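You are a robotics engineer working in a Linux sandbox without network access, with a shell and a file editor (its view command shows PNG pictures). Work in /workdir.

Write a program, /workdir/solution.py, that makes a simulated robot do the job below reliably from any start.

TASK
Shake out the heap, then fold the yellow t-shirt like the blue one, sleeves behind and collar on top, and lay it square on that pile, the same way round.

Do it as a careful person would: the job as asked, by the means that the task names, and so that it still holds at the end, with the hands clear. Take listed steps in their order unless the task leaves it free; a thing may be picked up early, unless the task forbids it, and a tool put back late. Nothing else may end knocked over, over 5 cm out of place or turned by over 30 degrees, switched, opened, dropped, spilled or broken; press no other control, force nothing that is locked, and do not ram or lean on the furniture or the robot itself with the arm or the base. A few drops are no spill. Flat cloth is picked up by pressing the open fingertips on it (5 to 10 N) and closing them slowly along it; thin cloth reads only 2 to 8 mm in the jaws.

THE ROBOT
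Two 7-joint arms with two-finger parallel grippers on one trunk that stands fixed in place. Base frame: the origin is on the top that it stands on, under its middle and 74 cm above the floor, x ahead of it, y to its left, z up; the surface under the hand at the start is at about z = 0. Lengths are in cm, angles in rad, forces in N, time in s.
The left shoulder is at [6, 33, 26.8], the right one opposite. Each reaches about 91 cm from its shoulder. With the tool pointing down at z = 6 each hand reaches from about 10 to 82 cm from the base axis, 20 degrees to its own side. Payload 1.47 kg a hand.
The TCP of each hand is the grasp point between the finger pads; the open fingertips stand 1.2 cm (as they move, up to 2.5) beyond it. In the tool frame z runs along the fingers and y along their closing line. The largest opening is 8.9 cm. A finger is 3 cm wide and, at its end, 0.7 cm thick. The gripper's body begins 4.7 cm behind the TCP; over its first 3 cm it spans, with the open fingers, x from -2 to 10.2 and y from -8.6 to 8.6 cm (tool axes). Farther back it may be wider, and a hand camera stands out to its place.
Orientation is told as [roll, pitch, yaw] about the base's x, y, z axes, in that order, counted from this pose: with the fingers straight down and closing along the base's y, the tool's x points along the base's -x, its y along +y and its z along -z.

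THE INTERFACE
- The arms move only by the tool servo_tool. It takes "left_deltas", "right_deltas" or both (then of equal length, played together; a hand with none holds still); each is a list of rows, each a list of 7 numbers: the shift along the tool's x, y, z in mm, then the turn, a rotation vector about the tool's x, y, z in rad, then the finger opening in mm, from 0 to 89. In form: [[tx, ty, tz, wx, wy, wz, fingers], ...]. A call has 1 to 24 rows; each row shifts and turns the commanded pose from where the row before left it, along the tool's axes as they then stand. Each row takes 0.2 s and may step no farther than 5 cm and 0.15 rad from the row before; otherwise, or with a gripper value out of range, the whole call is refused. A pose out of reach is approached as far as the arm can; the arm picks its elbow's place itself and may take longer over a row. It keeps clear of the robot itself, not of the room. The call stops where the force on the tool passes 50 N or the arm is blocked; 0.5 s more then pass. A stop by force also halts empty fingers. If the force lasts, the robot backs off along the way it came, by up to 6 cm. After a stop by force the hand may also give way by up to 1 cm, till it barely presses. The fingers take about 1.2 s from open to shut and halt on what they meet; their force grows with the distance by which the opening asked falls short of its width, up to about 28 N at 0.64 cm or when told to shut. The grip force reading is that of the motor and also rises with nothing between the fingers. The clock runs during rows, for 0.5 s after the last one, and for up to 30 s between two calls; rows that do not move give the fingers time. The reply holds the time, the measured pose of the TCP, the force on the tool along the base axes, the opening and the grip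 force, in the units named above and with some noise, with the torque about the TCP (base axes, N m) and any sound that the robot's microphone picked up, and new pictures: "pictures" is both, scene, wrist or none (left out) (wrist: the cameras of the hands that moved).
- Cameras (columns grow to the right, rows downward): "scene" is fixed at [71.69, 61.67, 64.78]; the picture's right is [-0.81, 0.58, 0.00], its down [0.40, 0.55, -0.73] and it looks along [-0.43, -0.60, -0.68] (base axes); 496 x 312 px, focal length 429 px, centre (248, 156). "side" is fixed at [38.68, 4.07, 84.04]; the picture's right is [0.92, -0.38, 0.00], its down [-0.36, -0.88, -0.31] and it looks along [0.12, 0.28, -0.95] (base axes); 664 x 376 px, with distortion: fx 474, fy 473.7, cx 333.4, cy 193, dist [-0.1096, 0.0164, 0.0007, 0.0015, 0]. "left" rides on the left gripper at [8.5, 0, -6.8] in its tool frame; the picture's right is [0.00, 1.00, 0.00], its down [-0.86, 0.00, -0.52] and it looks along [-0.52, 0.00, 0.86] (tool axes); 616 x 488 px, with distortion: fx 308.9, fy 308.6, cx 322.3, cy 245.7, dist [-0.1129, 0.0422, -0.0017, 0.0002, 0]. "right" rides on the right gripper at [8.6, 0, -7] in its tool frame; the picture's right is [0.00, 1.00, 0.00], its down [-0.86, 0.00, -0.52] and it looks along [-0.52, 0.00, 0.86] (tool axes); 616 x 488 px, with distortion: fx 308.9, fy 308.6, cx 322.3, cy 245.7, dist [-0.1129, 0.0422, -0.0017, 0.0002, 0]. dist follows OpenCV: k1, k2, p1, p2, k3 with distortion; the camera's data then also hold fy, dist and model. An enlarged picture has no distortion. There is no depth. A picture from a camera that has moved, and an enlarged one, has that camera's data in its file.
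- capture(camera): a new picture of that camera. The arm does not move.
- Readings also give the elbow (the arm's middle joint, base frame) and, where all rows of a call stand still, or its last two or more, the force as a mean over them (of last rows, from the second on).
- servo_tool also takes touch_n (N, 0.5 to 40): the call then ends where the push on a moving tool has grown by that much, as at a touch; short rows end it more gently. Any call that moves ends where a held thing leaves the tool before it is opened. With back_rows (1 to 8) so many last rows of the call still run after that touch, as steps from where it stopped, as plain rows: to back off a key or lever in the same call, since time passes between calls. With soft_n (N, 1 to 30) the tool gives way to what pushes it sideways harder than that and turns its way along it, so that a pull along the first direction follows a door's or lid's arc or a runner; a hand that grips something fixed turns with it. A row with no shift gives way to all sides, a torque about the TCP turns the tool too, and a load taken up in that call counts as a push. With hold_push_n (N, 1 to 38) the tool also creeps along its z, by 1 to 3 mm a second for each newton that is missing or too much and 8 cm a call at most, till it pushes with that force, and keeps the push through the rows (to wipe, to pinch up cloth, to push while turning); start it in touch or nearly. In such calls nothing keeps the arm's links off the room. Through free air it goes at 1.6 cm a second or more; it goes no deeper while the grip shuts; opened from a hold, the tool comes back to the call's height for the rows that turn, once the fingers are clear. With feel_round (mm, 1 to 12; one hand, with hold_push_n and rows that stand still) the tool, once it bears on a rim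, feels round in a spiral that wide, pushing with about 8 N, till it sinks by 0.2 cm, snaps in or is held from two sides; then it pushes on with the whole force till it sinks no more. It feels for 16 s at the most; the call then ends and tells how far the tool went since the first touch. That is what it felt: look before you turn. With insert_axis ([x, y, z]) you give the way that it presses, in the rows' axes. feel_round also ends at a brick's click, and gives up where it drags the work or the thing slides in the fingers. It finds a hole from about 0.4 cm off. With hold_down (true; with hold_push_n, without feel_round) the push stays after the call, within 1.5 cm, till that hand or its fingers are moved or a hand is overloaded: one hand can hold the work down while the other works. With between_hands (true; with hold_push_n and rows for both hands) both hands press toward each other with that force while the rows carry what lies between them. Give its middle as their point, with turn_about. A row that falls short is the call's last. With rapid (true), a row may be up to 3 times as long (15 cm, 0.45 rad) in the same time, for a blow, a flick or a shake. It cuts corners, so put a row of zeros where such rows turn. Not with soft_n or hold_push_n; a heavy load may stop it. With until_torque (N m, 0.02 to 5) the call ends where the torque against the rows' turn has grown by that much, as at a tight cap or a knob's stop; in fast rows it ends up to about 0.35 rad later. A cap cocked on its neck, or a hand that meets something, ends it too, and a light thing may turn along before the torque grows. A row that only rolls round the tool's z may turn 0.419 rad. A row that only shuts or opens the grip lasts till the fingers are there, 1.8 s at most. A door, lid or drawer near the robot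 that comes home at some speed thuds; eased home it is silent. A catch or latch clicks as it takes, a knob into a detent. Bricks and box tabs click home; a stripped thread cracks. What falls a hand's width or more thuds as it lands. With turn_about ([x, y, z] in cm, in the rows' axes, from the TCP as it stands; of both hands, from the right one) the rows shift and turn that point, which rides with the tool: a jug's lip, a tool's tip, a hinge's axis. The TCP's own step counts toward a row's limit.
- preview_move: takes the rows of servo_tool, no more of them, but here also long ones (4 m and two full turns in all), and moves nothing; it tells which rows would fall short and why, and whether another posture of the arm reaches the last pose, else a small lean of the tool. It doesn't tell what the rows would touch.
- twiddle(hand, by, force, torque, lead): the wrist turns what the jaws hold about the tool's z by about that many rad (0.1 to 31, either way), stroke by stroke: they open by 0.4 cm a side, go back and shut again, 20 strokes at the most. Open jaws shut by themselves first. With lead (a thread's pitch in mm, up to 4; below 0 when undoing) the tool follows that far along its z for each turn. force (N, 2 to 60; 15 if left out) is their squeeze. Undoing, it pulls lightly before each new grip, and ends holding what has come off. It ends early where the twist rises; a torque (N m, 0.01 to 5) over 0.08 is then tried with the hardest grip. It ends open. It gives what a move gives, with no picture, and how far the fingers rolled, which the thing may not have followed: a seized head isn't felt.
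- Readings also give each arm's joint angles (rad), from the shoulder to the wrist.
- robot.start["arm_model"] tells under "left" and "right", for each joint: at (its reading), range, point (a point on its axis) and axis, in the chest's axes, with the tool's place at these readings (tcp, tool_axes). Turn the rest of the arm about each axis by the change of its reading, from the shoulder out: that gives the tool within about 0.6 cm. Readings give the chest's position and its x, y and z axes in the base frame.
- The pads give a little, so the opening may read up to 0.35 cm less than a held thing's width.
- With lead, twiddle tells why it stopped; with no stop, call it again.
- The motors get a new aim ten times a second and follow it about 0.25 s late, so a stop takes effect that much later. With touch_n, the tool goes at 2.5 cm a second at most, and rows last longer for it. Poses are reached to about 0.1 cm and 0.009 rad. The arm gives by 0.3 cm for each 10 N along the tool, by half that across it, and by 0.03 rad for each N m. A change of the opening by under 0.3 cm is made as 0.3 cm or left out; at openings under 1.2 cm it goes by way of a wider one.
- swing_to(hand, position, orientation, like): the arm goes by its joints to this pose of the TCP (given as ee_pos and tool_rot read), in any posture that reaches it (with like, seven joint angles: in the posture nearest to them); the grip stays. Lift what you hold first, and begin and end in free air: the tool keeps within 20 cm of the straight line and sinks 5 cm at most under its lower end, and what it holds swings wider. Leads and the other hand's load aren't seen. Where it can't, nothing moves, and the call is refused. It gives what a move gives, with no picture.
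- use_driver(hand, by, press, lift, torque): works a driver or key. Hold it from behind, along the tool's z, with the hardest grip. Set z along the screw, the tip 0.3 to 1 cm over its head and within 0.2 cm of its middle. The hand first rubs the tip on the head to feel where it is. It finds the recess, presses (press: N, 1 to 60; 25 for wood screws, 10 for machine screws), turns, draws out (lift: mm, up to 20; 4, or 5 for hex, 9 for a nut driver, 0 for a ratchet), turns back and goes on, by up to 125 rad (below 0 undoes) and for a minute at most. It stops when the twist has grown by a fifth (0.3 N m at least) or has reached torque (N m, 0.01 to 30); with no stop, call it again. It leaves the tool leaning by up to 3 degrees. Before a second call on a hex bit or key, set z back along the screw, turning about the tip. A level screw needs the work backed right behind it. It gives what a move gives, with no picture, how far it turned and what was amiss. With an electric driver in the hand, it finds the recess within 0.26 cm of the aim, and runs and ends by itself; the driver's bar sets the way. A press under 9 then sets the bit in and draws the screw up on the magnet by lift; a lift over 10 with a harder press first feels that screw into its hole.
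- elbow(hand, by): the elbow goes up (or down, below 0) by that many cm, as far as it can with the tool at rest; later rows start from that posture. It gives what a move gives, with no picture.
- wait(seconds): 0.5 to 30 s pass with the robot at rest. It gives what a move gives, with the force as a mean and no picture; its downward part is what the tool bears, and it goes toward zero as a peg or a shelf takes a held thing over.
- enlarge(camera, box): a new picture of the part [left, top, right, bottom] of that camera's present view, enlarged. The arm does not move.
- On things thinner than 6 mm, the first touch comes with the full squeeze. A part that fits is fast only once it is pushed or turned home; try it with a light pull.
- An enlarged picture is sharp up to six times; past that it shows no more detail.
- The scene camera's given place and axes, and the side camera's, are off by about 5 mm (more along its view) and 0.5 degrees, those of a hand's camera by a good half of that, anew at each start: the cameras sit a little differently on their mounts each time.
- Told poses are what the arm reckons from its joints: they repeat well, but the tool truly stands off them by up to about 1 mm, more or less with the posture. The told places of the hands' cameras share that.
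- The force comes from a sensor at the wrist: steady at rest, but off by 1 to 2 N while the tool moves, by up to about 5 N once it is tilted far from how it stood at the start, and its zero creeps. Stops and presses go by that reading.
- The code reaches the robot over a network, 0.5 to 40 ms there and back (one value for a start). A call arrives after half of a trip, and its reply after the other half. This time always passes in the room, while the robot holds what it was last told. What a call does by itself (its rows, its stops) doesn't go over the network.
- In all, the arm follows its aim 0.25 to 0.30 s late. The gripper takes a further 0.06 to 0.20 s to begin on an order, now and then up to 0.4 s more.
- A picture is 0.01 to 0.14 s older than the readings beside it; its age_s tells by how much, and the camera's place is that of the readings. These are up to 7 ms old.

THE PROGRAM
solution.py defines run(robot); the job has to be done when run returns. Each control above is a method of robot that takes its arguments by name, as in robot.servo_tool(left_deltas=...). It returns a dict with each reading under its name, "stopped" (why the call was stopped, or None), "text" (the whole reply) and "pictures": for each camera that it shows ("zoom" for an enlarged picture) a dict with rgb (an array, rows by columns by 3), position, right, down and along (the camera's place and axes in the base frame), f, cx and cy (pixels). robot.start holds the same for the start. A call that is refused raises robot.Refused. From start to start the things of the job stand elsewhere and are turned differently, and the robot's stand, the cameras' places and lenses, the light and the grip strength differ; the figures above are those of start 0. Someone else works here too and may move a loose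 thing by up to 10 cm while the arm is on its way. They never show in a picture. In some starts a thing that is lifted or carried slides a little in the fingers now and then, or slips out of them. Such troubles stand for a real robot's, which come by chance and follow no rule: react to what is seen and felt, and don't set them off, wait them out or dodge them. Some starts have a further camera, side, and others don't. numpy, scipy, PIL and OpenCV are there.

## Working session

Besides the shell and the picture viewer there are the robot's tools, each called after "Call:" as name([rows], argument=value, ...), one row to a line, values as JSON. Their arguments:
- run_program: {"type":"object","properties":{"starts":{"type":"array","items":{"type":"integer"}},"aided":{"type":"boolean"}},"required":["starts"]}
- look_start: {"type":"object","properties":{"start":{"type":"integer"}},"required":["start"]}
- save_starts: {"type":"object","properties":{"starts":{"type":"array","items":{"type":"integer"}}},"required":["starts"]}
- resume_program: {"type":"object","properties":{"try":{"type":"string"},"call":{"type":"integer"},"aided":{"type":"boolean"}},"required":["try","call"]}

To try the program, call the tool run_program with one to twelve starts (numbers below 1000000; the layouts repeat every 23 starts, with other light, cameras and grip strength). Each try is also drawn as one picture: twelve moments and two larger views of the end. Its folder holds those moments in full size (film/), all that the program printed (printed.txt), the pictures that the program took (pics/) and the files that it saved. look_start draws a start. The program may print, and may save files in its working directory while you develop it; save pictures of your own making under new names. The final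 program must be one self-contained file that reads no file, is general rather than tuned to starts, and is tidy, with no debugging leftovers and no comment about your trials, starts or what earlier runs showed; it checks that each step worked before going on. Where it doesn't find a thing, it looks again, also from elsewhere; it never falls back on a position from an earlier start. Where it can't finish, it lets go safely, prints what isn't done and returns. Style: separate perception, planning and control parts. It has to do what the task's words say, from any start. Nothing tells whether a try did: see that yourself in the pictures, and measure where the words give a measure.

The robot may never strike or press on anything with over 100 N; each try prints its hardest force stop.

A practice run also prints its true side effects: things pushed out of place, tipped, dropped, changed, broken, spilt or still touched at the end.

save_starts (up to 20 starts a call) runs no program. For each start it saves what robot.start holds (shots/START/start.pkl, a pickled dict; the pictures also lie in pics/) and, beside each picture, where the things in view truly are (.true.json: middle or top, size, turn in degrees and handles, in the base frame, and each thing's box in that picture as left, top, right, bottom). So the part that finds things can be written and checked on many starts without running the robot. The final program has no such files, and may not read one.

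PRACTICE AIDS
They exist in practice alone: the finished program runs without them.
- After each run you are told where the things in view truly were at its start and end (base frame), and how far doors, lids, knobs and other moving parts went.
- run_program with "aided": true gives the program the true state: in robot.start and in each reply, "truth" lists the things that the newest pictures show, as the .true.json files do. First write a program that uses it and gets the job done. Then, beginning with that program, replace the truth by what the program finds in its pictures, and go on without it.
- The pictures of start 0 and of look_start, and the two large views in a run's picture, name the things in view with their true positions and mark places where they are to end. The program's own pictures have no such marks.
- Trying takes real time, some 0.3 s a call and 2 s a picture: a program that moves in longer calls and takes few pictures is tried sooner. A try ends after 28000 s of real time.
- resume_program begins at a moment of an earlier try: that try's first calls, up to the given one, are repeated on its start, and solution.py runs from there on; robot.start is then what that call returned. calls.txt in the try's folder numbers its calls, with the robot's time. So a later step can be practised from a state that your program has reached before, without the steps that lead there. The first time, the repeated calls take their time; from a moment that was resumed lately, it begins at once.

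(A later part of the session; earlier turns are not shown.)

```bash
cd /workdir && cat src/00_head.py src/10_perception.py
```

```text
"""Shake out a crumpled t-shirt, fold it like the one on the pile and lay it on that pile.

Lengths are in cm and angles in rad, in the robot's base frame; finger openings are in mm.
"""
import math
from contextlib import suppress
from dataclasses import dataclass, replace

import cv2
import numpy as np
from scipy import ndimage, stats
from scipy.spatial.transform import Rotation

HANDS = ("left", "right")
UP = np.array([0.0, 0.0, 1.0])


class Trouble(Exception):
    """A step did not work."""


class Missed(Trouble):
    """A pinch did not take the cloth, which still lies much as it did."""


# ----------------------------------------------------------------------------- geometry

def unit(v):
    v = np.asarray(v, float)
    return v / max(np.linalg.norm(v), 1e-9)


def wrap(angle):
    return (angle + math.pi) % (2 * math.pi) - math.pi


def heading(v):
    return math.atan2(v[1], v[0])


def towards(angle):
    return np.array([math.cos(angle), math.sin(angle)])


def left_of(v):
    return np.array([-v[1], v[0]])


def at(xy, z):
    return np.array([xy[0], xy[1], z], float)


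def turn(axis, angle):
    return cv2.Rodrigues(unit(axis) * float(angle))[0]


def turn_between(a, b):
    """Rotation vector of the shortest turn from one direction to another."""
    normal = np.cross(a, b)
    return unit(normal) * math.atan2(np.linalg.norm(normal), np.dot(a, b))


def tool_axes(fingers, camera_side):
    """Axes of a tool whose fingers point one way and whose camera stands out to a side."""
    z = unit(fingers)
    x = unit(camera_side - z * np.dot(camera_side, z))
    return np.column_stack([x, np.cross(z, x), z])


def other(hand):
    return "right" if hand == "left" else "left"


def side_of(hand):
    return 1.0 if hand == "left" else -1.0


# ----------------------------------------------------------------------------- perception

CELL = 0.2
MAP_X, MAP_Y = (0.0, 86.0), (-76.0, 60.0)


def project(picture, points):
    """Pixels at which the points show; far outside the picture for those out of its view."""
    offset = np.asarray(points, float) - picture["position"]
    depth = offset @ np.asarray(picture["along"])
    x = offset @ np.asarray(picture["right"]) / np.maximum(depth, 1e-3)
    y = offset @ np.asarray(picture["down"]) / np.maximum(depth, 1e-3)
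    r2 = np.minimum(x * x + y * y, 4.0)
    k1, k2, p1, p2, k3 = picture["dist"] if picture.get("dist") is not None else np.zeros(5)
    gain = 1 + r2 * (k1 + r2 * (k2 + r2 * k3))
    u = picture["cx"] + picture["f"] * (x * gain + 2 * p1 * x * y + p2 * (r2 + 2 * x * x))
    v = picture["cy"] + picture.get("fy", picture["f"]) * (y * gain + p1 * (r2 + 2 * y * y) + 2 * p2 * x * y)
    return np.where((depth > 0.5)[..., None], np.clip(np.stack([u, v], -1), -3e3, 3e3), -3e3)


def fingertip_reach(opening):
    """How far the fingertips stand beyond the TCP at an opening."""
    return math.sqrt(5.5 ** 2 - (opening / 20 - 0.85) ** 2) - 3.0


def hidden_by_gripper(picture, pose):
    """Mask of the pixels that a gripper in this pose covers."""
    half, tip = pose.grip / 20, fingertip_reach(pose.grip)
    parts = [[(x, s * y, z) for x in (-1.8, 1.8) for y, z in outline] for s in (-1, 1) for outline in (
        ((half - 0.2, tip + 0.2), (half + 1.0, tip + 0.2), (half - 0.2, tip - 4.2), (half + 1.9, tip - 4.2)),
        ((half - 0.2, tip - 3.6), (half + 2.8, tip - 3.6), (0.0, -6.0), (half + 4.2, -5.5)))]
    parts.append([(x, y, z) for x in (-2.6, 2.9) for y in (-6, 6) for z in (-4.5, -6.5)])
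    mask = np.zeros(picture["rgb"].shape[:2], np.uint8)
    for part in parts:
        pixels = project(picture, pose.p + np.array(part) @ pose.axes.T)
        pixels = pixels[pixels[:, 0] > -3e3]
        if len(pixels) > 2:
            cv2.fillConvexPoly(mask, cv2.convexHull(pixels.astype(np.int32)), 1)
    return mask > 0


def to_cells(xy):
    xy = np.asarray(xy, float)
    return np.stack([MAP_Y[1] - xy[..., 1], MAP_X[1] - xy[..., 0]], -1) / CELL


def to_table(cells):
    cells = np.asarray(cells, float) * CELL
    return np.stack([MAP_X[1] - cells[..., 1], MAP_Y[1] - cells[..., 0]], -1)


MAP_SHAPE = (round((MAP_X[1] - MAP_X[0]) / CELL), round((MAP_Y[1] - MAP_Y[0]) / CELL))
MAP_POINTS = to_table(np.stack(np.meshgrid(np.arange(MAP_SHAPE[1]), np.arange(MAP_SHAPE[0])), -1))


def disc(radius):
    size = 2 * round(radius / CELL) + 1
    return cv2.getStructuringElement(cv2.MORPH_ELLIPSE, (size, size))


def grown(mask, by):
    grow = cv2.dilate if by > 0 else cv2.erode
    return grow(mask.astype(np.uint8), disc(abs(by))) > 0


def largest_part(mask):
    count, labels, parts, _ = cv2.connectedComponentsWithStats(mask.astype(np.uint8))
    return labels == 1 + np.argmax(parts[1:, cv2.CC_STAT_AREA]) if count > 1 else np.zeros_like(mask, bool)


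def area_of(mask):
    return np.count_nonzero(mask) * CELL ** 2


def local_mean(values, mask, radius):
    weight = cv2.GaussianBlur(mask.astype(np.float32), (0, 0), radius / CELL)
    return cv2.GaussianBlur(np.where(mask, values, 0).astype(np.float32), (0, 0), radius / CELL) / (weight + 1e-6)


class TopView:
    """A picture redrawn as a map of a level plane."""

    def __init__(self, picture, height, gripper=None):
        self.picture, self.height, self.gripper = picture, height, gripper
        points = np.dstack([MAP_POINTS, np.full(MAP_SHAPE, height)])
        pixels = project(picture, points).astype(np.float32)
        free = np.ones(picture["rgb"].shape[:2], bool) if gripper is None else ~hidden_by_gripper(picture, gripper)
        self.rgb = cv2.remap(picture["rgb"].astype(np.float32), pixels, None, cv2.INTER_LINEAR)
        self.seen = cv2.remap(free.astype(np.float32), pixels, None, cv2.INTER_LINEAR) > 0.99
        self.r, self.g, self.b = np.moveaxis(cv2.GaussianBlur(self.rgb, (0, 0), 0.8) + 6, -1, 0)

    def warmth(self):
        return (self.r - self.g) / (self.r + self.g)

    def yellowness(self):
        score = (self.g - self.b - 1.1 * np.abs(self.r - self.g)) / (self.r + self.g + self.b + 250)
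        return np.where(self.seen & ((self.warmth() > 0.012) | (self.r > 245)), score, 0)

    def blueness(self):
        return np.where(self.seen & (self.b > self.g * 1.05) & (self.b > 45), (self.b - self.r) / (self.b + self.r), 0)

    def patch(self, score, floor):
        """The largest patch that stands out in a colour score, bounded half way to what lies next to it."""
        core = largest_part(grown(score > floor, -0.6))
        if area_of(core) < 8:
            return None
        ring = grown(core, 6.0) & ~grown(core, 3.0) & self.seen
        around = np.median(score[ring]) if ring.any() else 0.0
        loose = score > around + 0.28 * (np.percentile(score[core], 60) - around)
        inside = largest_part(grown(loose, -0.6))
        if not inside.any():
            return None
        outside = ~grown(loose, 0.4) & self.seen
        level = (local_mean(score, inside, 1.0) + local_mean(score, outside, 1.0)) / 2
        return grown(inside, 0.2) | (loose & grown(inside, 1.6) & (score > level))


class Shape:
    """The outline of a piece of cloth on the map."""

    def __init__(self, mask, view):
        self.view = view
        self.mask = ndimage.binary_fill_holes(largest_part(mask))
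        contours = cv2.findContours(self.mask.astype(np.uint8), cv2.RETR_EXTERNAL, cv2.CHAIN_APPROX_NONE)[0]
        self.outline = ndimage.gaussian_filter1d(to_table(max(contours, key=len)[:, 0]), 1.0, axis=0, mode="wrap")
        self.points = MAP_POINTS[self.mask]
        self.centre = self.points.mean(axis=0)
        self.area = area_of(self.mask)
        self.cut_off = np.count_nonzero(grown(self.mask, 0.4) & ~view.seen) * CELL / 2 > 2.0

    def inward(self, xy, radius=4.0):
        """The way into the cloth from a point of its outline."""
        return unit(self.points[np.linalg.norm(self.points - xy, axis=1) < radius].mean(axis=0) - xy)

    def filled_angle(self, radius=3.5):
        """For each point of the outline, the angle that the cloth fills round it."""
        kernel = disc(radius).astype(np.float32)
        filled = cv2.filter2D(self.mask.astype(np.float32), -1, kernel / kernel.sum())
        cells = to_cells(self.outline)
        return 2 * math.pi * ndimage.map_coordinates(filled, [cells[:, 1], cells[:, 0]], order=1)

    def edge_on(self, xy, outward):
        """Where a line leaves the cloth, judged over the width of a finger."""
        offsets = self.points - xy
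        near = offsets[np.abs(offsets @ left_of(outward)) < 1.5]
        if len(near) < 20:
            raise Trouble("the cloth is not where its edge was expected")
        return xy + outward * np.median(extents(near @ left_of(outward), near @ outward, 0.3)[2])


@dataclass
class Box:
    """A rectangle on the map; its own x runs along its axis and its own y to the left of that."""
    centre: np.ndarray
    axis: np.ndarray
    length: float
    width: float

    def local(self, points):
        return (points - self.centre) @ np.column_stack([self.axis, left_of(self.axis)])

    def point(self, along, across=0.0):
        return self.centre + self.axis * along + left_of(self.axis) * across

    def corners(self):
        return np.array([self.point(a * self.length / 2, b * self.width / 2) for a in (1, -1) for b in (1, -1)])

    def overhang(self, points):
        return float((np.abs(self.local(points)) - (self.length / 2, self.width / 2)).max(initial=-np.inf))

    def contains(self, points):
        return (np.abs(self.local(points)) < (self.length / 2, self.width / 2)).all(axis=-1)


def extents(along, across, step=1.0):
    """For each slice along a cloud of points, its place and how far the cloud reaches to either side."""
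    index = np.floor((along - along.min()) / step).astype(int)
    used = np.unique(index)
    return (along.min() + (used + 0.5) * step,
            ndimage.minimum(across, index, used), ndimage.maximum(across, index, used))


def fit_box(shape, axis):
    """The rectangle that the straight parts of an outline follow, with its axis near the given one."""
    angle = cv2.minAreaRect(shape.outline.astype(np.float32))[2]
    axis = max((towards(math.radians(angle + 90 * k)) for k in range(4)), key=lambda a: a @ axis)
    for _ in range(2):
        along, across = Box(shape.centre, axis, 0, 0).local(shape.points).T
        places, right, left = extents(along, across)
        slope = stats.theilslopes(((right + left) / 2)[2:-2], places[2:-2])[0]
        axis = unit(axis + left_of(axis) * slope)
    box = Box(shape.centre, axis, 0, 0)
    along, across = box.local(shape.points).T
    _, right, left = extents(along, across)
    _, back, front = extents(across, along)
    right, left = np.median(right), np.median(left)
    back, front = np.percentile(back, 30), np.percentile(front, 70)
    return Box(box.point((back + front) / 2, (right + left) / 2), axis, front - back, left - right)


def find_shirt(view, bridge=0.4):
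    """The yellow shirt's outline, its print included and its bays bridged up to a radius."""
    yellow = view.patch(view.yellowness(), 0.06)
    if yellow is None:
        return None
    hull = cv2.fillConvexPoly(np.zeros(MAP_SHAPE, np.uint8), cv2.convexHull(cv2.findNonZero(yellow.astype(np.uint8))), 1)
    blue = (view.blueness() > 0.1) & (hull > 0)
    pale = (view.warmth() < 0.045) & (view.b > 0.72 * view.g) & (view.g > np.median(view.g[yellow])) & (hull > 0)
    whole = cv2.morphologyEx((yellow | blue | pale).astype(np.uint8), cv2.MORPH_CLOSE, disc(bridge)) > 0
    shape = Shape(whole, view)
    shape.printed = area_of(grown(shape.mask & ~yellow, -0.4))
    return shape


def find_pile(view):
    blue = view.patch(view.blueness(), 0.2)
    return Shape(blue, view) if blue is not None and area_of(blue) > 120 else None


def height_between(first, second):
    """Height of a flat thing, from where it seems to lie in two views."""
    rays = []
    for shape in (first, second):
        eye = np.asarray(shape.view.picture["position"], float)
        slope = (shape.centre - eye[:2]) / (shape.view.height - eye[2])
        rays.append((eye[:2] - slope * eye[2], slope))
    gap, closing = rays[0][0] - rays[1][0], rays[0][1] - rays[1][1]
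    return float(-(gap @ closing) / (closing @ closing))


def folded_box(shape):
    """The rectangle of a folded shirt, its axis pointing to the collar, which lies darker at one edge."""
    shade = shape.view.rgb.sum(axis=2)
    inner = grown(shape.mask, -1.0)
    creases = np.abs(local_mean(shade, inner, 0.25) - local_mean(shade, inner, 1.2))[inner]

    def collar_at(axis):
        box = fit_box(shape, axis)
        along, across = box.local(MAP_POINTS[inner]).T
        return creases[(along > box.length / 2 - 7) & (np.abs(across) < 4.5)].mean()

    axis = fit_box(shape, towards(0)).axis
    return fit_box(shape, max((axis, left_of(axis), -axis, -left_of(axis)), key=collar_at))


def collar_offset(shape, box):
    """How far to the left of a folded shirt's middle the dark arc of its neckline lies."""
    shade = cv2.GaussianBlur(np.log(shape.view.rgb[..., :2].sum(axis=2) + 10), (0, 0), 0.7)
    low, middle = np.meshgrid(np.arange(-7, -2, CELL) + box.length / 2, np.arange(-5, 5.1, CELL))
    angles = np.linspace(-1.15, 1.15, 25)

    def on_arcs(wide, deep, shift):
        along = low[..., None] + deep - (deep + shift) * np.cos(angles)
        across = middle[..., None] + (wide + shift) * np.sin(angles)
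        cells = to_cells(box.point(along[..., None], across[..., None]))
        return ndimage.map_coordinates(shade, [cells[..., 1], cells[..., 0]], order=1)

    grooves = [(on_arcs(wide, deep, 0.5) + on_arcs(wide, deep, -0.5)) / 2 - on_arcs(wide, deep, 0.0)
               for wide in (4.0, 4.6, 5.2) for deep in (3.5, 4.5, 5.5)]
    return float(middle.flat[np.argmax(np.clip(grooves, -0.02, 0.05).mean(axis=-1).max(axis=0))])


def uncovered_pile(shape):
    """Points of the pile that show beside a shirt that lies on it."""
    return MAP_POINTS[largest_part(grown((shape.view.blueness() > 0.2) & ~shape.mask, -0.4))]


def free_depth(view):
    """How far ahead the wooden top is seen to go: up to the wall, or to the end of the view."""
    rows = np.flatnonzero((view.seen.sum(axis=1) > 100) & (MAP_POINTS[:, 0, 0] > 45))[::-1]
    if len(rows) < 20:
        return 0.0
    warmth = view.warmth()
    profile = np.array([np.median(warmth[row, view.seen[row]]) for row in rows])
    beyond = np.flatnonzero(ndimage.maximum_filter1d(profile, 7) < 0.02)
    return float(MAP_POINTS[rows[beyond[0] if len(beyond) else -1], 0, 0]) - 3 * CELL


@dataclass
class Body:
    """The body of a shirt whose hem lies free; it rises from the middle of the hem towards the collar."""
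    hem: np.ndarray
    rise: np.ndarray
    width: float
    length: float
    misfit: float

    def local(self, points):
        return (points - self.hem) @ np.column_stack([self.rise, left_of(self.rise)])

    def point(self, up, across=0.0):
        return self.hem + self.rise * up + left_of(self.rise) * across


def body_along(shape, rise, width):
    """Reads the end of an outline that lies against a direction as a hem with two side seams."""
    up, across = Body(shape.centre, rise, 0, 0, 0).local(shape.points[::3]).T
    lower = up < up.min() + 0.62 * width
    places, right, left = (part[3:-1] for part in extents(up[lower], across[lower]))
    if len(places) < 8:
        return None, 0.0
    middle, span = np.median(left + right) / 2, np.median(left - right)
    central = np.abs(across - middle) < span / 2 - 2
    if span < 10 or np.count_nonzero(central) < 300:
        return None, 0.0
    sideways, hem, top = (part[1:-1] for part in extents(across[central], up[central]))
    misfit = np.std(left) + np.std(right) + np.std(hem) + max(0.0, abs(span - width) - 0.1 * width) / 2
    skew = (np.polyfit(places, (left + right) / 2, 1)[0] - np.polyfit(sideways, hem, 1)[0]) / 2
    origin = shape.centre + rise * np.median(hem) + left_of(rise) * middle
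    return Body(origin, rise, span, np.percentile(top, 80) - np.median(hem), misfit), skew


def find_body(shape, width):
    """The body that fits an outline best, for a shirt of about this width."""
    trials = [body_along(shape, towards(angle), width) for angle in np.arange(0, 2 * math.pi, 0.1)]
    trials = [trial for trial in trials if trial[0]]
    if not trials:
        return None
    body, skew = min(trials, key=lambda trial: trial[0].misfit)
    return body_along(shape, unit(body.rise + left_of(body.rise) * np.clip(skew, -0.1, 0.1)), width)[0] or body


def find_hem(shape, width):
    """A straight edge between two corners that is as long as the hem, as a body whose rest is unknown."""
    corners = cv2.approxPolyDP(shape.outline.astype(np.float32), 2.0, True)[:, 0].astype(float)
    nearest = np.argmin(np.linalg.norm(corners[:, None] - shape.outline, axis=2), axis=1)
    pointed = shape.filled_angle()[nearest] < 2.45
    found = []
    for first, last, both in zip(corners, np.roll(corners, -1, axis=0), pointed & np.roll(pointed, -1)):
        middle, span, rise = (first + last) / 2, np.linalg.norm(last - first), unit(left_of(last - first))
        if both and 0.85 * width < span < 1.08 * width:
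            found.append(Body(middle, rise * np.sign((shape.centre - middle) @ rise), span, 0.0, abs(span - width)))
    return min(found, key=lambda body: body.misfit, default=None)


def neck_of(shape, body):
    """The middle of the neckline, which dips between the two points of the collar."""
    up, across = body.local(shape.points).T
    places, _, top = extents(across, up, 0.4)
    high = top > top.max() - 3.5
    places, top = places[high], top[high]
    hull = cv2.convexHull(np.c_[np.r_[places, places[[0, -1]]], top.tolist() + [-99, -99]].astype(np.float32))[:, 0]
    rim = hull[hull[:, 1] > -99]
    rim = rim[np.argsort(rim[:, 0])]
    dip = np.interp(places, *rim.T) - top
    worth = [np.sum(dip[(places > a[0]) & (places < b[0])]) * (abs(b[1] - a[1]) < 0.3 * (b[0] - a[0]))
             for a, b in zip(rim, rim[1:])]
    first, last = rim[np.argmax(worth):][:2, 0] if worth and max(worth) > 5 else places[[0, -1]]
    return body.point(top.max(), (first + last) / 2)


def refit_body(shape, body):
    """Finds a flat body again in a new outline, its axis through the middle of the neck."""
    expected = body.width
    for _ in range(2):
        found, skew = body_along(shape, body.rise, body.width)
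        if found is None or found.misfit > 8 or abs(found.width - expected) > 4.0:
            raise Trouble("the shirt does not lie as it should for the next fold")
        body = replace(found, rise=unit(found.rise + left_of(found.rise) * np.clip(skew, -0.1, 0.1)))
    return replace(body, rise=unit(neck_of(shape, body) - body.hem))


def refit_folded_body(shape, body, side, width):
    """Finds a body again of which only one side is still open, and which is about this wide now."""
    rest = refit_body(shape, replace(body, width=width))
    body = replace(body, hem=rest.point(0.0, side * (rest.width - body.width) / 2))
    return replace(body, rise=unit(neck_of(shape, body) - body.hem))


def reach_of_sleeve(shape, body, side):
    """How far a sleeve stands out from the side seam, and how far above the hem its end lies."""
    up, across = body.local(shape.points).T
    out = np.where(up > 0.5 * body.length, side * across - body.width / 2, -np.inf)
    return out.max(), up[out > out.max() - 2.5].mean()
```

```bash
cd /workdir && cat src/20_planning.py src/40_control.py src/50_skills.py
```

```text
# ----------------------------------------------------------------------------- planning

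OPEN, SHUT = 89.0, 0.0
CAMERA_ON_TOOL, CAMERA_TILT = np.array([8.55, 0.0, -6.9]), 0.543
WRIST_BEHIND_TCP, WRIST_OFFSET = 26.9, 7.6
SHELF_DEPTH, SHELF_UNDERSIDE, HEADROOM = 22.0, 60.0, 82.0

# The hand as balls in the tool frame: fingers, knuckles, camera, body and wrist.
HAND_BALLS = np.array([(0, 0, 0, 3.5), (0, 6.5, -6.5, 2.8), (0, -6.5, -6.5, 2.8), (8.2, 0, -7.5, 2.8),
                       (0, 0, -13, 6.5), (0, 0, -20, 6.0), (0, 0, -27, 6.5)])

LEANS = np.array([(x, y) for x in np.arange(-20, 21) for y in np.arange(-20, 21) if x * x + y * y <= 400]) * 0.05


def lean_turns(leans):
    """The turns that make fingers lean by these level vectors, whose length is the angle."""
    return Rotation.from_rotvec(np.cross(-UP, np.c_[leans, np.zeros(len(leans))])).as_matrix()


LEAN_TURNS = lean_turns(LEANS)


@dataclass
class Pose:
    """Place, axes and finger opening of a tool; None keeps what was before."""
    p: np.ndarray = None
    axes: np.ndarray = None
    grip: float = None
    strain: float = 0.0

    @property
    def lean(self):
        return unit(self.axes[:2, 2]) * math.acos(np.clip(-self.axes[2, 2], -1, 1))

    def after(self, before):
        return Pose(before.p if self.p is None else np.asarray(self.p, float),
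                    before.axes if self.axes is None else self.axes,
                    before.grip if self.grip is None else self.grip)


def upright(facing):
    """Axes of a tool that points straight down, its camera standing out towards a heading."""
    return tool_axes(-UP, at(towards(facing), 0.0))


def rows_unit(vectors):
    return vectors / np.maximum(np.linalg.norm(vectors, axis=-1, keepdims=True), 1e-9)


def hand_for(y):
    """The hand that works alone at a place this far to the left."""
    return "right" if y < -15 else "left"


def viewing_pose(eye, target):
    """Tool pose that puts the hand's camera at the eye, aimed at the target."""
    axes = tool_axes(np.subtract(target, eye), np.array([1.0, 0.0, 0.0])) @ turn((0, 1, 0), CAMERA_TILT)
    return Pose(np.asarray(eye, float) - axes @ CAMERA_ON_TOOL, axes, OPEN)


def wrist_spin(shoulder, tcp, axes):
    """How far the wrist is turned from the middle of its range, and where the middle has the camera."""
    fingers = axes[..., 2]
    outward = rows_unit((tcp - WRIST_BEHIND_TCP * fingers - shoulder) * (1, 1, 0)) + 0.15 * UP
    neutral = rows_unit(outward - fingers * np.sum(outward * fingers, axis=-1, keepdims=True))
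    camera = axes[..., 0]
    return np.arctan2(np.sum(camera * np.cross(fingers, neutral), axis=-1), np.sum(camera * neutral, axis=-1)), neutral


class Room:
    """Chooses tool poses that the arms reach and that keep clear of the wall and of the shelf above its foot."""

    def __init__(self, shoulders, wall):
        self.shoulders, self.wall = shoulders, wall

    def strain(self, hand, tcp, axes):
        """By how many cm each of these poses asks too much of the arm or of the room, and of the wrist."""
        spin, neutral = wrist_spin(self.shoulders[hand], tcp, axes)
        reach = np.linalg.norm(tcp - WRIST_BEHIND_TCP * axes[:, :, 2] - WRIST_OFFSET * neutral - self.shoulders[hand], axis=1)
        balls = tcp[:, None] + np.einsum("nij,kj->nki", axes, HAND_BALLS[:, :3])
        front, top = balls[..., 0] + HAND_BALLS[:, 3], balls[..., 2] + HAND_BALLS[:, 3]
        shelf = np.minimum(front - (self.wall - SHELF_DEPTH), top - SHELF_UNDERSIDE)
        excess = [reach - 62.5, 18.5 - reach, front.max(axis=1) - (self.wall - 1.7), shelf.max(axis=1),
                  top.max(axis=1) - HEADROOM]
        return np.maximum(excess, 0).sum(axis=0), 10 * np.maximum(np.abs(spin) - 2.7, 0)

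    def pose(self, hand, tip, facing, lean=(0.0, 0.0), grip=SHUT, level=False):
        """The pose that has the fingertips at a point, with the fingers leaning as near to a wish as can be.

        The point's height is that of the fingertips' lowest corner; level keeps both fingertips equally high.
        """
        leans = np.outer(np.arange(-12, 13) * 0.05, towards(facing)) if level else LEANS
        axes = (lean_turns(leans) if level else LEAN_TURNS) @ upright(facing)
        drop = 1.5 * np.abs(axes[:, 2, 0]) + (grip / 20 + 0.6) * np.abs(axes[:, 2, 1])
        tcp = np.asarray(tip, float) + np.outer(drop, UP) - axes[:, :, 2] * fingertip_reach(grip)
        strain, twist = self.strain(hand, tcp, axes)
        best = np.argmin(strain + np.sum((leans - lean) ** 2, axis=1))
        return Pose(tcp[best], axes[best], grip, float(strain[best] + twist[best]))


@dataclass
class Grasp:
    """A pinch over an edge of the cloth: one finger stands on it, depth inside the edge, the other beside it.

    On thick cloth the hand tilts so that the outer finger runs lower, by the scoop, and takes the lowest layer too.
    The jaws read the least width or more if they have taken all the layers that are meant.
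    """
    edge: np.ndarray
    inward: np.ndarray
    depth: float = 2.3
    gap: float = 2.0
    floor: float = 0.0
    thickness: float = 0.3
    scoop: float = 0.0
    least: float = 0.15
    lean: tuple = (0.0, 0.0)
    facing: float = None

    @property
    def spot(self):
        return self.edge + self.inward * self.depth

    @property
    def opening(self):
        return min(OPEN, 10 * (self.depth + self.gap))

    def pose(self, room, hand):
        height = self.floor + self.thickness
        shut = room.pose(hand, at(self.spot, height), self.facing, self.lean, level=True)
        middle = self.spot - self.inward * self.opening / 20
        pose = room.pose(hand, at(middle, height), self.facing, shut.lean, self.opening, level=True)
        last = self.pivoted(pose, SHUT, self.tilt(SHUT))
        strain = max(pose.strain, shut.strain, float(room.strain(hand, last.p[None], last.axes[None])[0][0]))
        return replace(self.pivoted(pose, self.opening, self.tilt(self.opening)), strain=strain)

    def tilt(self, grip):
        return min(0.25, self.scoop / (grip / 10 + 0.35))

    def pivoted(self, pose, grip, by):
        """The pose, at another opening and tilted further, that keeps the inner fingertip in its place."""
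        inner = np.sign(pose.axes[:2, 1] @ self.inward)
        tip = pose.p + pose.axes @ (0.0, inner * pose.grip / 20, fingertip_reach(pose.grip))
        axes = lean_turns(self.inward[None] * by)[0] @ pose.axes
        return Pose(tip - axes @ (0.0, inner * grip / 20, fingertip_reach(grip)), axes, grip)

    def closing(self, start):
        """The poses in which the outer finger closes on the inner one."""
        return [self.pivoted(start, grip, self.tilt(grip) - self.tilt(self.opening))
                for grip in self.opening * np.array([1, 1, 0.75, 0.5, 0.25, 0, 0])]


def edge_grasp(shape, xy, outward, **details):
    return Grasp(shape.edge_on(xy, outward), -outward, **details)


def tip_grasp(shape, tip):
    return Grasp(tip, shape.inward(tip), depth=2.8, thickness=0.4)


def aim(room, hand, grasp, later=(), avoid=None):
    """Settles which way the camera faces in a grasp; returns the strain of the better way.

    later lists the points, with the turn, that the hand goes to next; avoid is where the other hand stands.
    """
    def judged(facing):
        pose = replace(grasp, facing=facing).pose(room, hand)
        strain = pose.strain + sum(room.pose(hand, point, facing + by).strain for point, by in later)
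        crowding = 0.0 if avoid is None else max(0.0, 18.0 - np.linalg.norm(grasp.spot + 8.5 * towards(facing) - avoid))
        spin = abs(wrist_spin(room.shoulders[hand], pose.p, pose.axes)[0])
        return strain + crowding + 3 * (1 + pose.axes[2, 2]) + 0.1 * spin, strain, facing

    _, strain, grasp.facing = min(judged(heading(grasp.inward) + by) for by in (-math.pi / 2, math.pi / 2))
    return strain


def aim_freely(room, hand, grasp, later=(), avoid=None):
    """Like aim, but the fingers may also close at a slant to the way into the cloth."""
    options = [replace(grasp, inward=towards(heading(grasp.inward) + by)) for by in (0, -0.3, 0.3, -0.6, 0.6)]
    strains = [aim(room, hand, option, later, avoid) for option in options]
    best = int(np.argmin(np.array(strains) + (0, 0.1, 0.1, 0.3, 0.3)))
    return options[best], strains[best]


def farthest_tips(shape):
    """The two pointed places of an outline that lie farthest apart, the left one first."""
    points, bluntness = shape.outline[::2], shape.filled_angle()[::2]
    worth = np.linalg.norm(points[:, None] - points, axis=2) - 1.5 * (bluntness[:, None] + bluntness)
    return sorted(points[list(np.unravel_index(np.argmax(worth), worth.shape))], key=lambda p: -p[1])


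def tip_towards(shape, distances):
    """The pointed place of an outline for which a distance is largest."""
    return shape.outline[np.argmax(distances - 1.0 * shape.filled_angle())]


def hem_grasps(shape, body):
    """Grasps at the two corners of the hem, the left one first."""
    grasps = [edge_grasp(shape, body.point(5.0, side * (body.width / 2 - 2.3)), -body.rise) for side in (1, -1)]
    return sorted(grasps, key=lambda grasp: -grasp.edge[1])


def sleeve_grasp(shape, body, side, deeper):
    reach, up = reach_of_sleeve(shape, body, side)
    up = np.clip(up, 0.6 * body.length, 0.76 * body.length)
    return edge_grasp(shape, body.point(up), left_of(body.rise) * side, depth=np.clip(reach - 0.5, 1.8, 2.4) + deeper)


def corner_lines(shape, box, along):
    """For each hand, a point just inside its side of a folded shirt whose axis points away from the robot."""
    lengthwise, across = box.local(shape.points).T
    band = across[np.abs(lengthwise - along) < 1.0]
    if not len(band):
        raise Trouble("the shirt has lost its shape")
    middle, half = (band.max() + band.min()) / 2, max(np.ptp(band) / 2 - 2.1, 6.4)
    return {h: box.point(along, middle + side_of(h) * half) for h in HANDS}


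def side_fold(room, shape, body, side, width, deeper):
    """Grasps at a sleeve and at the hem, and where they go to fold that side in to a width."""
    outward, line = left_of(body.rise) * side, width / 2 - 0.15 + 0.2 * side
    near = "left" if outward[1] > 0 else "right"
    grasps = {near: sleeve_grasp(shape, body, side, deeper),
              other(near): edge_grasp(shape, body.point(2.6), outward, depth=2.0 + deeper)}
    heights = {near: 1.5 if side > 0 else 2.1, other(near): 1.5}
    ends = {h: at(grasp.spot - 2 * outward * (side * body.local(grasp.spot)[1] - line), heights[h])
            for h, grasp in grasps.items()}
    for hand, grasp in grasps.items():
        aim(room, hand, grasp, [(ends[hand], 0.0)], grasps[other(hand)].spot)
    return grasps, ends


def half_fold(shape, strip, deeper):
    """Grasps at the shoulders of a strip, and where they go so as to end just short of its hem."""
    grasps, ends = {}, {}
    for hand, point in corner_lines(shape, strip, 4.5 - strip.length / 2).items():
        side = side_of(hand)
        slant = heading(strip.axis) - side * 0.2
        grasps[hand] = grasp = Grasp(shape.edge_on(point, -strip.axis), towards(slant), 2.8 + deeper, thickness=0.5,
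                                     facing=slant + side * math.pi / 2, lean=-left_of(strip.axis) * side * 0.1)
        ends[hand] = at(strip.point(strip.length / 2 - grasp.depth - 1.0, strip.local(grasp.spot)[1]), 2.3)
    return grasps, ends


def corner_grasps(shape, packet, hem, reaching, deeper):
    """Grasps at the two corners by the collar that take the hem underneath too.

    Both cameras face the pile, and the hand that has to reach across to it leans away from the other.
    """
    facing, grasps = heading(packet.axis) - side_of(reaching) * math.pi / 2, {}
    for hand, point in corner_lines(shape, packet, packet.length / 2 - 4.5).items():
        edge = shape.edge_on(point, packet.axis)
        depth = 4.0 + deeper + np.clip((edge - hem) @ packet.axis, 0.0, 2.0)
        grasps[hand] = Grasp(edge, -packet.axis, depth, gap=1.8, thickness=0.9, scoop=0.75, least=0.42, facing=facing,
                             lean=towards(facing) * (0.3 if hand == reaching else -0.05))
    return grasps


def squaring_turn(left, right):
    """The turn that sets two hands side by side."""
    return wrap(math.pi / 2 - heading(left - right))


def laying_path(hang, run):
    """Points (way made, height) along which a hanging cloth is drawn down flat over a run."""
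    return [(min(1.5, run - hang + 1), hang), (0.45 * hang, 0.6 * hang), (0.82 * hang, 0.26 * hang),
            (run - 0.06 * hang, 0.08 * hang), (run, 0.0)]


def folding_path(start, end, count=8):
    """Points of an arch along which the fingertips carry an edge over a fold."""
    rise = 0.36 * np.linalg.norm(end[:2] - start) + 0.5
    return [at(start + (end[:2] - start) * (1 - math.cos(a)) / 2, rise * math.sin(a) + 0.4 + (end[2] - 0.4) * a / math.pi)
            for a in np.arange(1, count + 1) * math.pi / count]


def misplacement(packet, pile):
    """By how much the edges of a folded shirt lie off those of the pile at the worst corner."""
    return float(np.abs(pile.local(packet.corners()) - pile.local(pile.corners())).max())


def folding_flaws(shape, packet, pile):
    """The ways in which a folded shirt may be untidy, each with its share of what is allowed."""
    roundness = max(np.linalg.norm(shape.outline - corner, axis=1).min() for corner in packet.corners())
    return {"it differs from the pile in size": max(abs(packet.length - pile.length), abs(packet.width - pile.width)) / 2.5,
            "something sticks out": packet.overhang(shape.outline) / 1.4,
            "it is not square": roundness / 3.2,
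            "its collar is not in the middle": abs(collar_offset(shape, packet)) / 3.2,
            "its front is not on top": 20.0 / max(shape.printed, 1.0)}


def stacking_flaws(shape, packet, pile):
    off = max(misplacement(packet, pile), packet.overhang(uncovered_pile(shape)))
    return {**folding_flaws(shape, packet, pile), "it does not lie square on the pile": off / 2.5}


def reject(flaws, allowance):
    found = [flaw for flaw, share in flaws.items() if share > allowance]
    if found:
        raise Trouble("the folded shirt is not right: " + ", ".join(found))

# ----------------------------------------------------------------------------- control

FINGERS_DOWN = np.diag([-1.0, 1.0, -1.0])
ROWS_PER_CALL, ROW_TURN = 24, 0.135


class Arm:
    """Kinematics of one arm."""

    def __init__(self, model, chest):
        self.readings = np.array(model["at"])
        self.limits = np.array(model["range"])
        self.points = np.array(model["point"]) + chest
        self.joint_axes = np.array([unit(a) for a in model["axis"]])
        self.tcp = np.array(model["tcp"]) + chest
        self.tool = np.array(model["tool_axes"]).T
        self.shoulder = self.points[0]

    def forward(self, angles):
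        axes, shift, points, joint_axes = np.eye(3), np.zeros(3), [], []
        for point, axis, change in zip(self.points, self.joint_axes, angles - self.readings):
            points.append(axes @ point + shift)
            joint_axes.append(axes @ axis)
            step = turn(axis, change)
            shift = shift + axes @ (point - step @ point)
            axes = axes @ step
        return axes @ self.tcp + shift, axes @ self.tool, np.array(points), np.array(joint_axes)

    def posture(self, p, axes):
        """Joint angles for a pose with the elbow up, and the distance by which they miss it."""
        sense = self.joint_axes[0][2]
        angles = np.array([sense * heading(p - self.shoulder), -0.2, 0, 1.9, 0, 1.2, sense * self.spin(p, axes)])
        for _ in range(40):
            tcp, tool, points, joint_axes = self.forward(angles)
            error = np.r_[(p - tcp) / 30, Rotation.from_matrix(axes @ tool.T).as_rotvec()]
            if np.linalg.norm(error) < 1e-3:
                break
            jacobian = np.vstack([np.cross(joint_axes, tcp - points).T / 30, joint_axes.T])
            inverse = jacobian.T @ np.linalg.inv(jacobian @ jacobian.T + 1e-3 * np.eye(6))
            step = inverse @ error - (np.eye(7) - inverse @ jacobian)[:, 2] * 0.3 * angles[2]
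            angles = np.clip(angles + step * min(1, 0.4 / np.abs(step).max()), *self.limits.T)
        return angles, 30 * np.linalg.norm(error)

    def spin(self, p, axes):
        return float(wrist_spin(self.shoulder, p, axes)[0])

    def sweep(self, start, end):
        """The turn between two poses as a tilt and a roll that stays within the wrist's range."""
        tilt = turn_between(start.axes[:, 2], end.axes[:, 2])
        tilted = cv2.Rodrigues(tilt)[0] @ start.axes
        roll = math.atan2(end.axes[:, 0] @ tilted[:, 1], end.axes[:, 0] @ tilted[:, 0])
        spins = [self.spin(start.p + (end.p - start.p) * k, self.axes_at(start, tilt, roll, k))
                 for k in np.linspace(0, 1, 7)]
        return tilt, roll + spins[-1] - np.unwrap(spins)[-1]

    @staticmethod
    def axes_at(start, tilt, roll, share):
        return cv2.Rodrigues(tilt * share)[0] @ start.axes @ turn(UP, roll * share)


class Hands:
    """Moves both tools along poses in the base frame and keeps the newest readings."""

    def __init__(self, robot):
        self.robot = robot
        self.reading = robot.start
        chest = np.array(robot.start["chest position"])
        self.arm = {h: Arm(robot.start["arm_model"][h], chest) for h in HANDS}
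        self.grip = {h: OPEN for h in HANDS}

    def call(self, control, **arguments):
        try:
            reply = getattr(self.robot, control)(**arguments)
        except self.robot.Refused as refusal:
            raise Trouble(f"{control} was refused: {refusal}") from refusal
        if "left_ee_pos" in reply:
            self.reading = reply
        return reply

    @property
    def time(self):
        return self.reading["t"]

    def pose(self, hand):
        angles = self.reading[hand + "_tool_rot"]
        axes = Rotation.from_euler("xyz", angles).as_matrix() @ FINGERS_DOWN
        return Pose(np.array(self.reading[hand + "_ee_pos"], float), axes, self.grip[hand])

    def width(self, hand):
        return self.reading[hand + "_width"]

    def picture(self, camera):
        return self.call("capture", camera=camera)["pictures"][camera]

    def tip(self, hand):
        pose = self.pose(hand)
        return pose.p + pose.axes[:, 2] * fingertip_reach(pose.grip)

    def holds(self, hand):
        return self.grip[hand] == SHUT and self.width(hand) > 0.03

    def play(self, paths, **options):
        """Runs one row for each pose of the paths; tells whether a touch that was asked for ended it."""
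        done, shortfalls = 0, 0
        while done < len(next(iter(paths.values()))):
            parts = {h: path[done:done + ROWS_PER_CALL] for h, path in paths.items()}
            rows = {h + "_deltas": self.rows(h, part, 149.0 if options.get("rapid") else 49.9) for h, part in parts.items()}
            stopped = self.call("servo_tool", **rows, **options)["stopped"]
            for h, part in parts.items():
                self.grip[h] = part[-1].grip if not stopped or part[0].grip == part[-1].grip else self.opening(h)
            if stopped and "touch_n" in options and not any(word in stopped for word in ("limit", "blocked", "left the")):
                return True
            if stopped:
                raise Trouble(stopped)
            misses = np.max([[np.linalg.norm(self.pose(h).p - pose.p) for pose in part] for h, part in parts.items()], axis=0)
            if misses[-1] < 1.5 or "hold_push_n" in options:
                done += len(misses)
                continue
            shortfalls += 1
            if shortfalls > 2:
                raise Trouble("an arm cannot follow its path")
            done += min(int(np.argmin(misses)) + 1, len(misses) - 1)
        return False

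    def opening(self, hand):
        return min(OPEN, 10 * self.width(hand)) if self.width(hand) > 1.5 else SHUT

    def rows(self, hand, path, longest):
        before, rows = self.pose(hand), []
        for pose in path:
            shift = before.axes.T @ (pose.p - before.p) * 10
            rotation = Rotation.from_matrix(before.axes.T @ pose.axes).as_rotvec()
            rotation *= min(1.0, 0.149 / max(np.linalg.norm(rotation), 1e-9))
            shift *= min(1.0, longest / max(np.linalg.norm(shift), 1e-9))
            rows.append([float(v) for v in (*shift, *rotation, pose.grip)])
            before = Pose(before.p + before.axes @ shift / 10, before.axes @ cv2.Rodrigues(rotation)[0])
        return rows

    def paths(self, legs, step):
        """Poses along straight legs; each leg maps hands to goals and may name its own step."""
        hands = [h for h in HANDS if any(h in leg for leg in legs)]
        now = {h: self.pose(h) for h in hands}
        paths = {h: [] for h in hands}
        for leg in legs:
            goals = {h: leg.get(h, Pose()).after(now[h]) for h in hands}
            sweeps = {h: self.arm[h].sweep(now[h], goals[h]) for h in hands}
            count = max(max(np.linalg.norm(goals[h].p - now[h].p) / leg.get("step", step),
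                            math.hypot(np.linalg.norm(sweeps[h][0]), sweeps[h][1]) / ROW_TURN) for h in hands)
            count = max(1, math.ceil(count))
            for h in hands:
                paths[h] += [Pose(now[h].p + (goals[h].p - now[h].p) * k / count,
                                  Arm.axes_at(now[h], *sweeps[h], k / count), goals[h].grip)
                             for k in range(1, count + 1)]
            now = goals
        return paths

    def move(self, *legs, step=4.2, **options):
        return self.play(self.paths(legs, step), **options)

    def raise_elbow(self, hand, tolerance=0.4):
        """Keeps the elbow over the line from shoulder to wrist, out of the other arm's way."""
        if abs(self.reading[hand + "_joint angles"][2]) > tolerance:
            self.call("elbow", hand=hand, by=30.0)

    def swing(self, hand, pose):
        """Goes to a pose by the joints, into the posture with the elbow up."""
        angles, _ = self.arm[hand].posture(pose.p, pose.axes)
        rpy = Rotation.from_matrix(pose.axes @ FINGERS_DOWN).as_euler("xyz")
        self.call("swing_to", hand=hand, position=[float(v) for v in pose.p],
                  orientation=[float(v) for v in rpy], like=[float(v) for v in angles])


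class Skills:
    """Looking, pinching, shaking and laying, with one hand or with both."""

    def __init__(self, robot):
        self.hands = Hands(robot)
        self.room = Room({h: self.hands.arm[h].shoulder for h in HANDS}, wall=math.inf)
        self.facing = {h: 0.0 for h in HANDS}

    def poses(self, tips, lean=None, grip=SHUT, slack=2.5, facing=None):
        """A leg that brings the fingertips of some hands to points."""
        facing, lean = facing or self.facing, lean or dict.fromkeys(tips, (0.0, 0.0))
        leg = {h: self.room.pose(h, tip, facing[h], lean[h], grip) for h, tip in tips.items()}
        if max(pose.strain for pose in leg.values()) > slack:
            raise Trouble("a place is out of reach")
        return leg

    def abreast(self, middle, span, by=0.0):
        """A leg that brings the hands side by side round a point, the pair turned about it by an angle."""
        half = at(towards(math.pi / 2 + by) * span / 2, 0.0)
        return self.poses({h: np.add(middle, half * side_of(h)) for h in HANDS},
                          facing={h: facing + by for h, facing in self.facing.items()})

    def rest(self, hand):
        return self.room.pose(hand, (31, side_of(hand) * 38, 27), 0.0, grip=OPEN)

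    def clearing(self, hands):
        """Legs that take empty hands up from the cloth and out to their own sides."""
        low = [h for h in hands if self.hands.tip(h)[2] < 16]
        up = {h: Pose(at(self.hands.pose(h).p, max(11.0, self.hands.pose(h).p[2]))) for h in low}
        aside = {h: self.room.pose(h, (35, side_of(h) * 20, 20), 0.0, grip=OPEN) for h in low}
        return [up, aside] if low else []

    def view(self, hand, eye, target, height):
        """A map of the table from a hand's camera, the other hand out of the way unless it holds something."""
        free = [h for h in HANDS if not self.hands.holds(h)]
        leg = {h: viewing_pose(eye, at(target, 0.0)) if h == hand else self.rest(h) for h in free}
        self.hands.move(*self.clearing(free), leg)
        for h in free:
            self.hands.raise_elbow(h)
            if h != hand and abs(self.hands.reading[h + "_joint angles"][2]) > 1.2:
                self.hands.swing(h, leg[h])
        return TopView(self.hands.picture(hand), height, self.hands.pose(hand))

    def pinch(self, grasps):
        """Takes the cloth over its edges: the inner fingers press and stay, the outer ones close on them."""
        hands = self.hands
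        for hand, grasp in grasps.items():
            self.facing[hand] = grasp.facing
        down = {h: grasp.pose(self.room, h) for h, grasp in grasps.items()}
        if max(pose.strain for pose in down.values()) > 1.0:
            raise Trouble("the cloth is out of reach")

        def above(by):
            return {h: replace(pose, p=pose.p + UP * by) for h, pose in down.items()}

        idle = [h for h in HANDS if h not in grasps and not hands.holds(h)]
        near = {h: self.room.pose(h, (min(pose.p[0], 48), pose.p[1] + side_of(h) * 7, 21), grasps[h].facing, grip=pose.grip)
                for h, pose in down.items() if np.linalg.norm(hands.pose(h).p - pose.p) > 20}
        hands.move(*([{**near, **{h: self.rest(h) for h in idle}}] if near else []), above(8.0))
        for hand in grasps:
            hands.raise_elbow(hand, 0.55)
        hands.move({**above(1.2), "step": 3.0}, {**above(0.0), "step": 0.6})
        if len(grasps) == 1:
            for hand, grasp in grasps.items():
                if grasp.floor > 0:
                    hands.move(above(-grasp.floor), step=0.4, touch_n=4.0)
        hands.play({h: grasp.closing(hands.pose(h)) for h, grasp in grasps.items()}, hold_push_n=7.0)
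        weak = [h for h in grasps if hands.reading[h + "_grasp_force"] < 14]
        if weak:
            hands.play({h: [replace(hands.pose(h), grip=grip) for grip in (3.2, SHUT, SHUT)] for h in weak})
        if any(hands.width(h) < grasp.least for h, grasp in grasps.items()):
            self.release({h: -grasp.inward for h, grasp in grasps.items()})
            raise Missed("the fingers did not take the cloth")

    def check_hold(self, holding):
        if not all(self.hands.holds(h) for h in holding):
            raise Trouble("a hand holds no cloth")

    def shake(self, holding, offsets):
        here = {h: self.hands.pose(h) for h in holding}
        self.hands.play({h: [replace(pose, p=pose.p + offset) for offset in np.array(offsets, float)]
                         for h, pose in here.items()}, rapid=True)
        self.check_hold(holding)

    def stretch(self, longest):
        """Draws the hands apart till the cloth between them is taut; returns its span."""
        left, right = (self.hands.tip(h) for h in HANDS)
        more = longest - np.linalg.norm(left - right)
        if more > 1:
            self.hands.move({h: Pose(self.hands.pose(h).p + unit(left - right) * side_of(h) * more / 2) for h in HANDS},
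                            step=0.5, touch_n=2.5)
        self.check_hold(HANDS)
        return np.linalg.norm(self.hands.tip("left") - self.hands.tip("right"))

    def release(self, outwards, way=3.5, rise=1.0, opening=26.0):
        """Opens and strokes outwards just over the cloth, which lays down the edge that was held."""
        hands = self.hands
        tips, lean = {h: hands.tip(h) for h in outwards}, {h: hands.pose(h).lean for h in outwards}

        def leg(ahead, height, grip):
            return self.poses({h: tip + at(outwards[h] * ahead, height - 1.5 * abs(hands.pose(h).axes[2, 0]))
                               for h, tip in tips.items()}, lean, grip, slack=np.inf)

        hands.play({h: [replace(hands.pose(h), grip=10 * hands.width(h) + 12)] for h in outwards})
        hands.move({**leg(0.5, 0.6 * rise, opening), "step": 1.2}, {**leg(way, rise, opening), "step": 1.2},
                   leg(way, rise + 6, max(opening, 34.0)))
```

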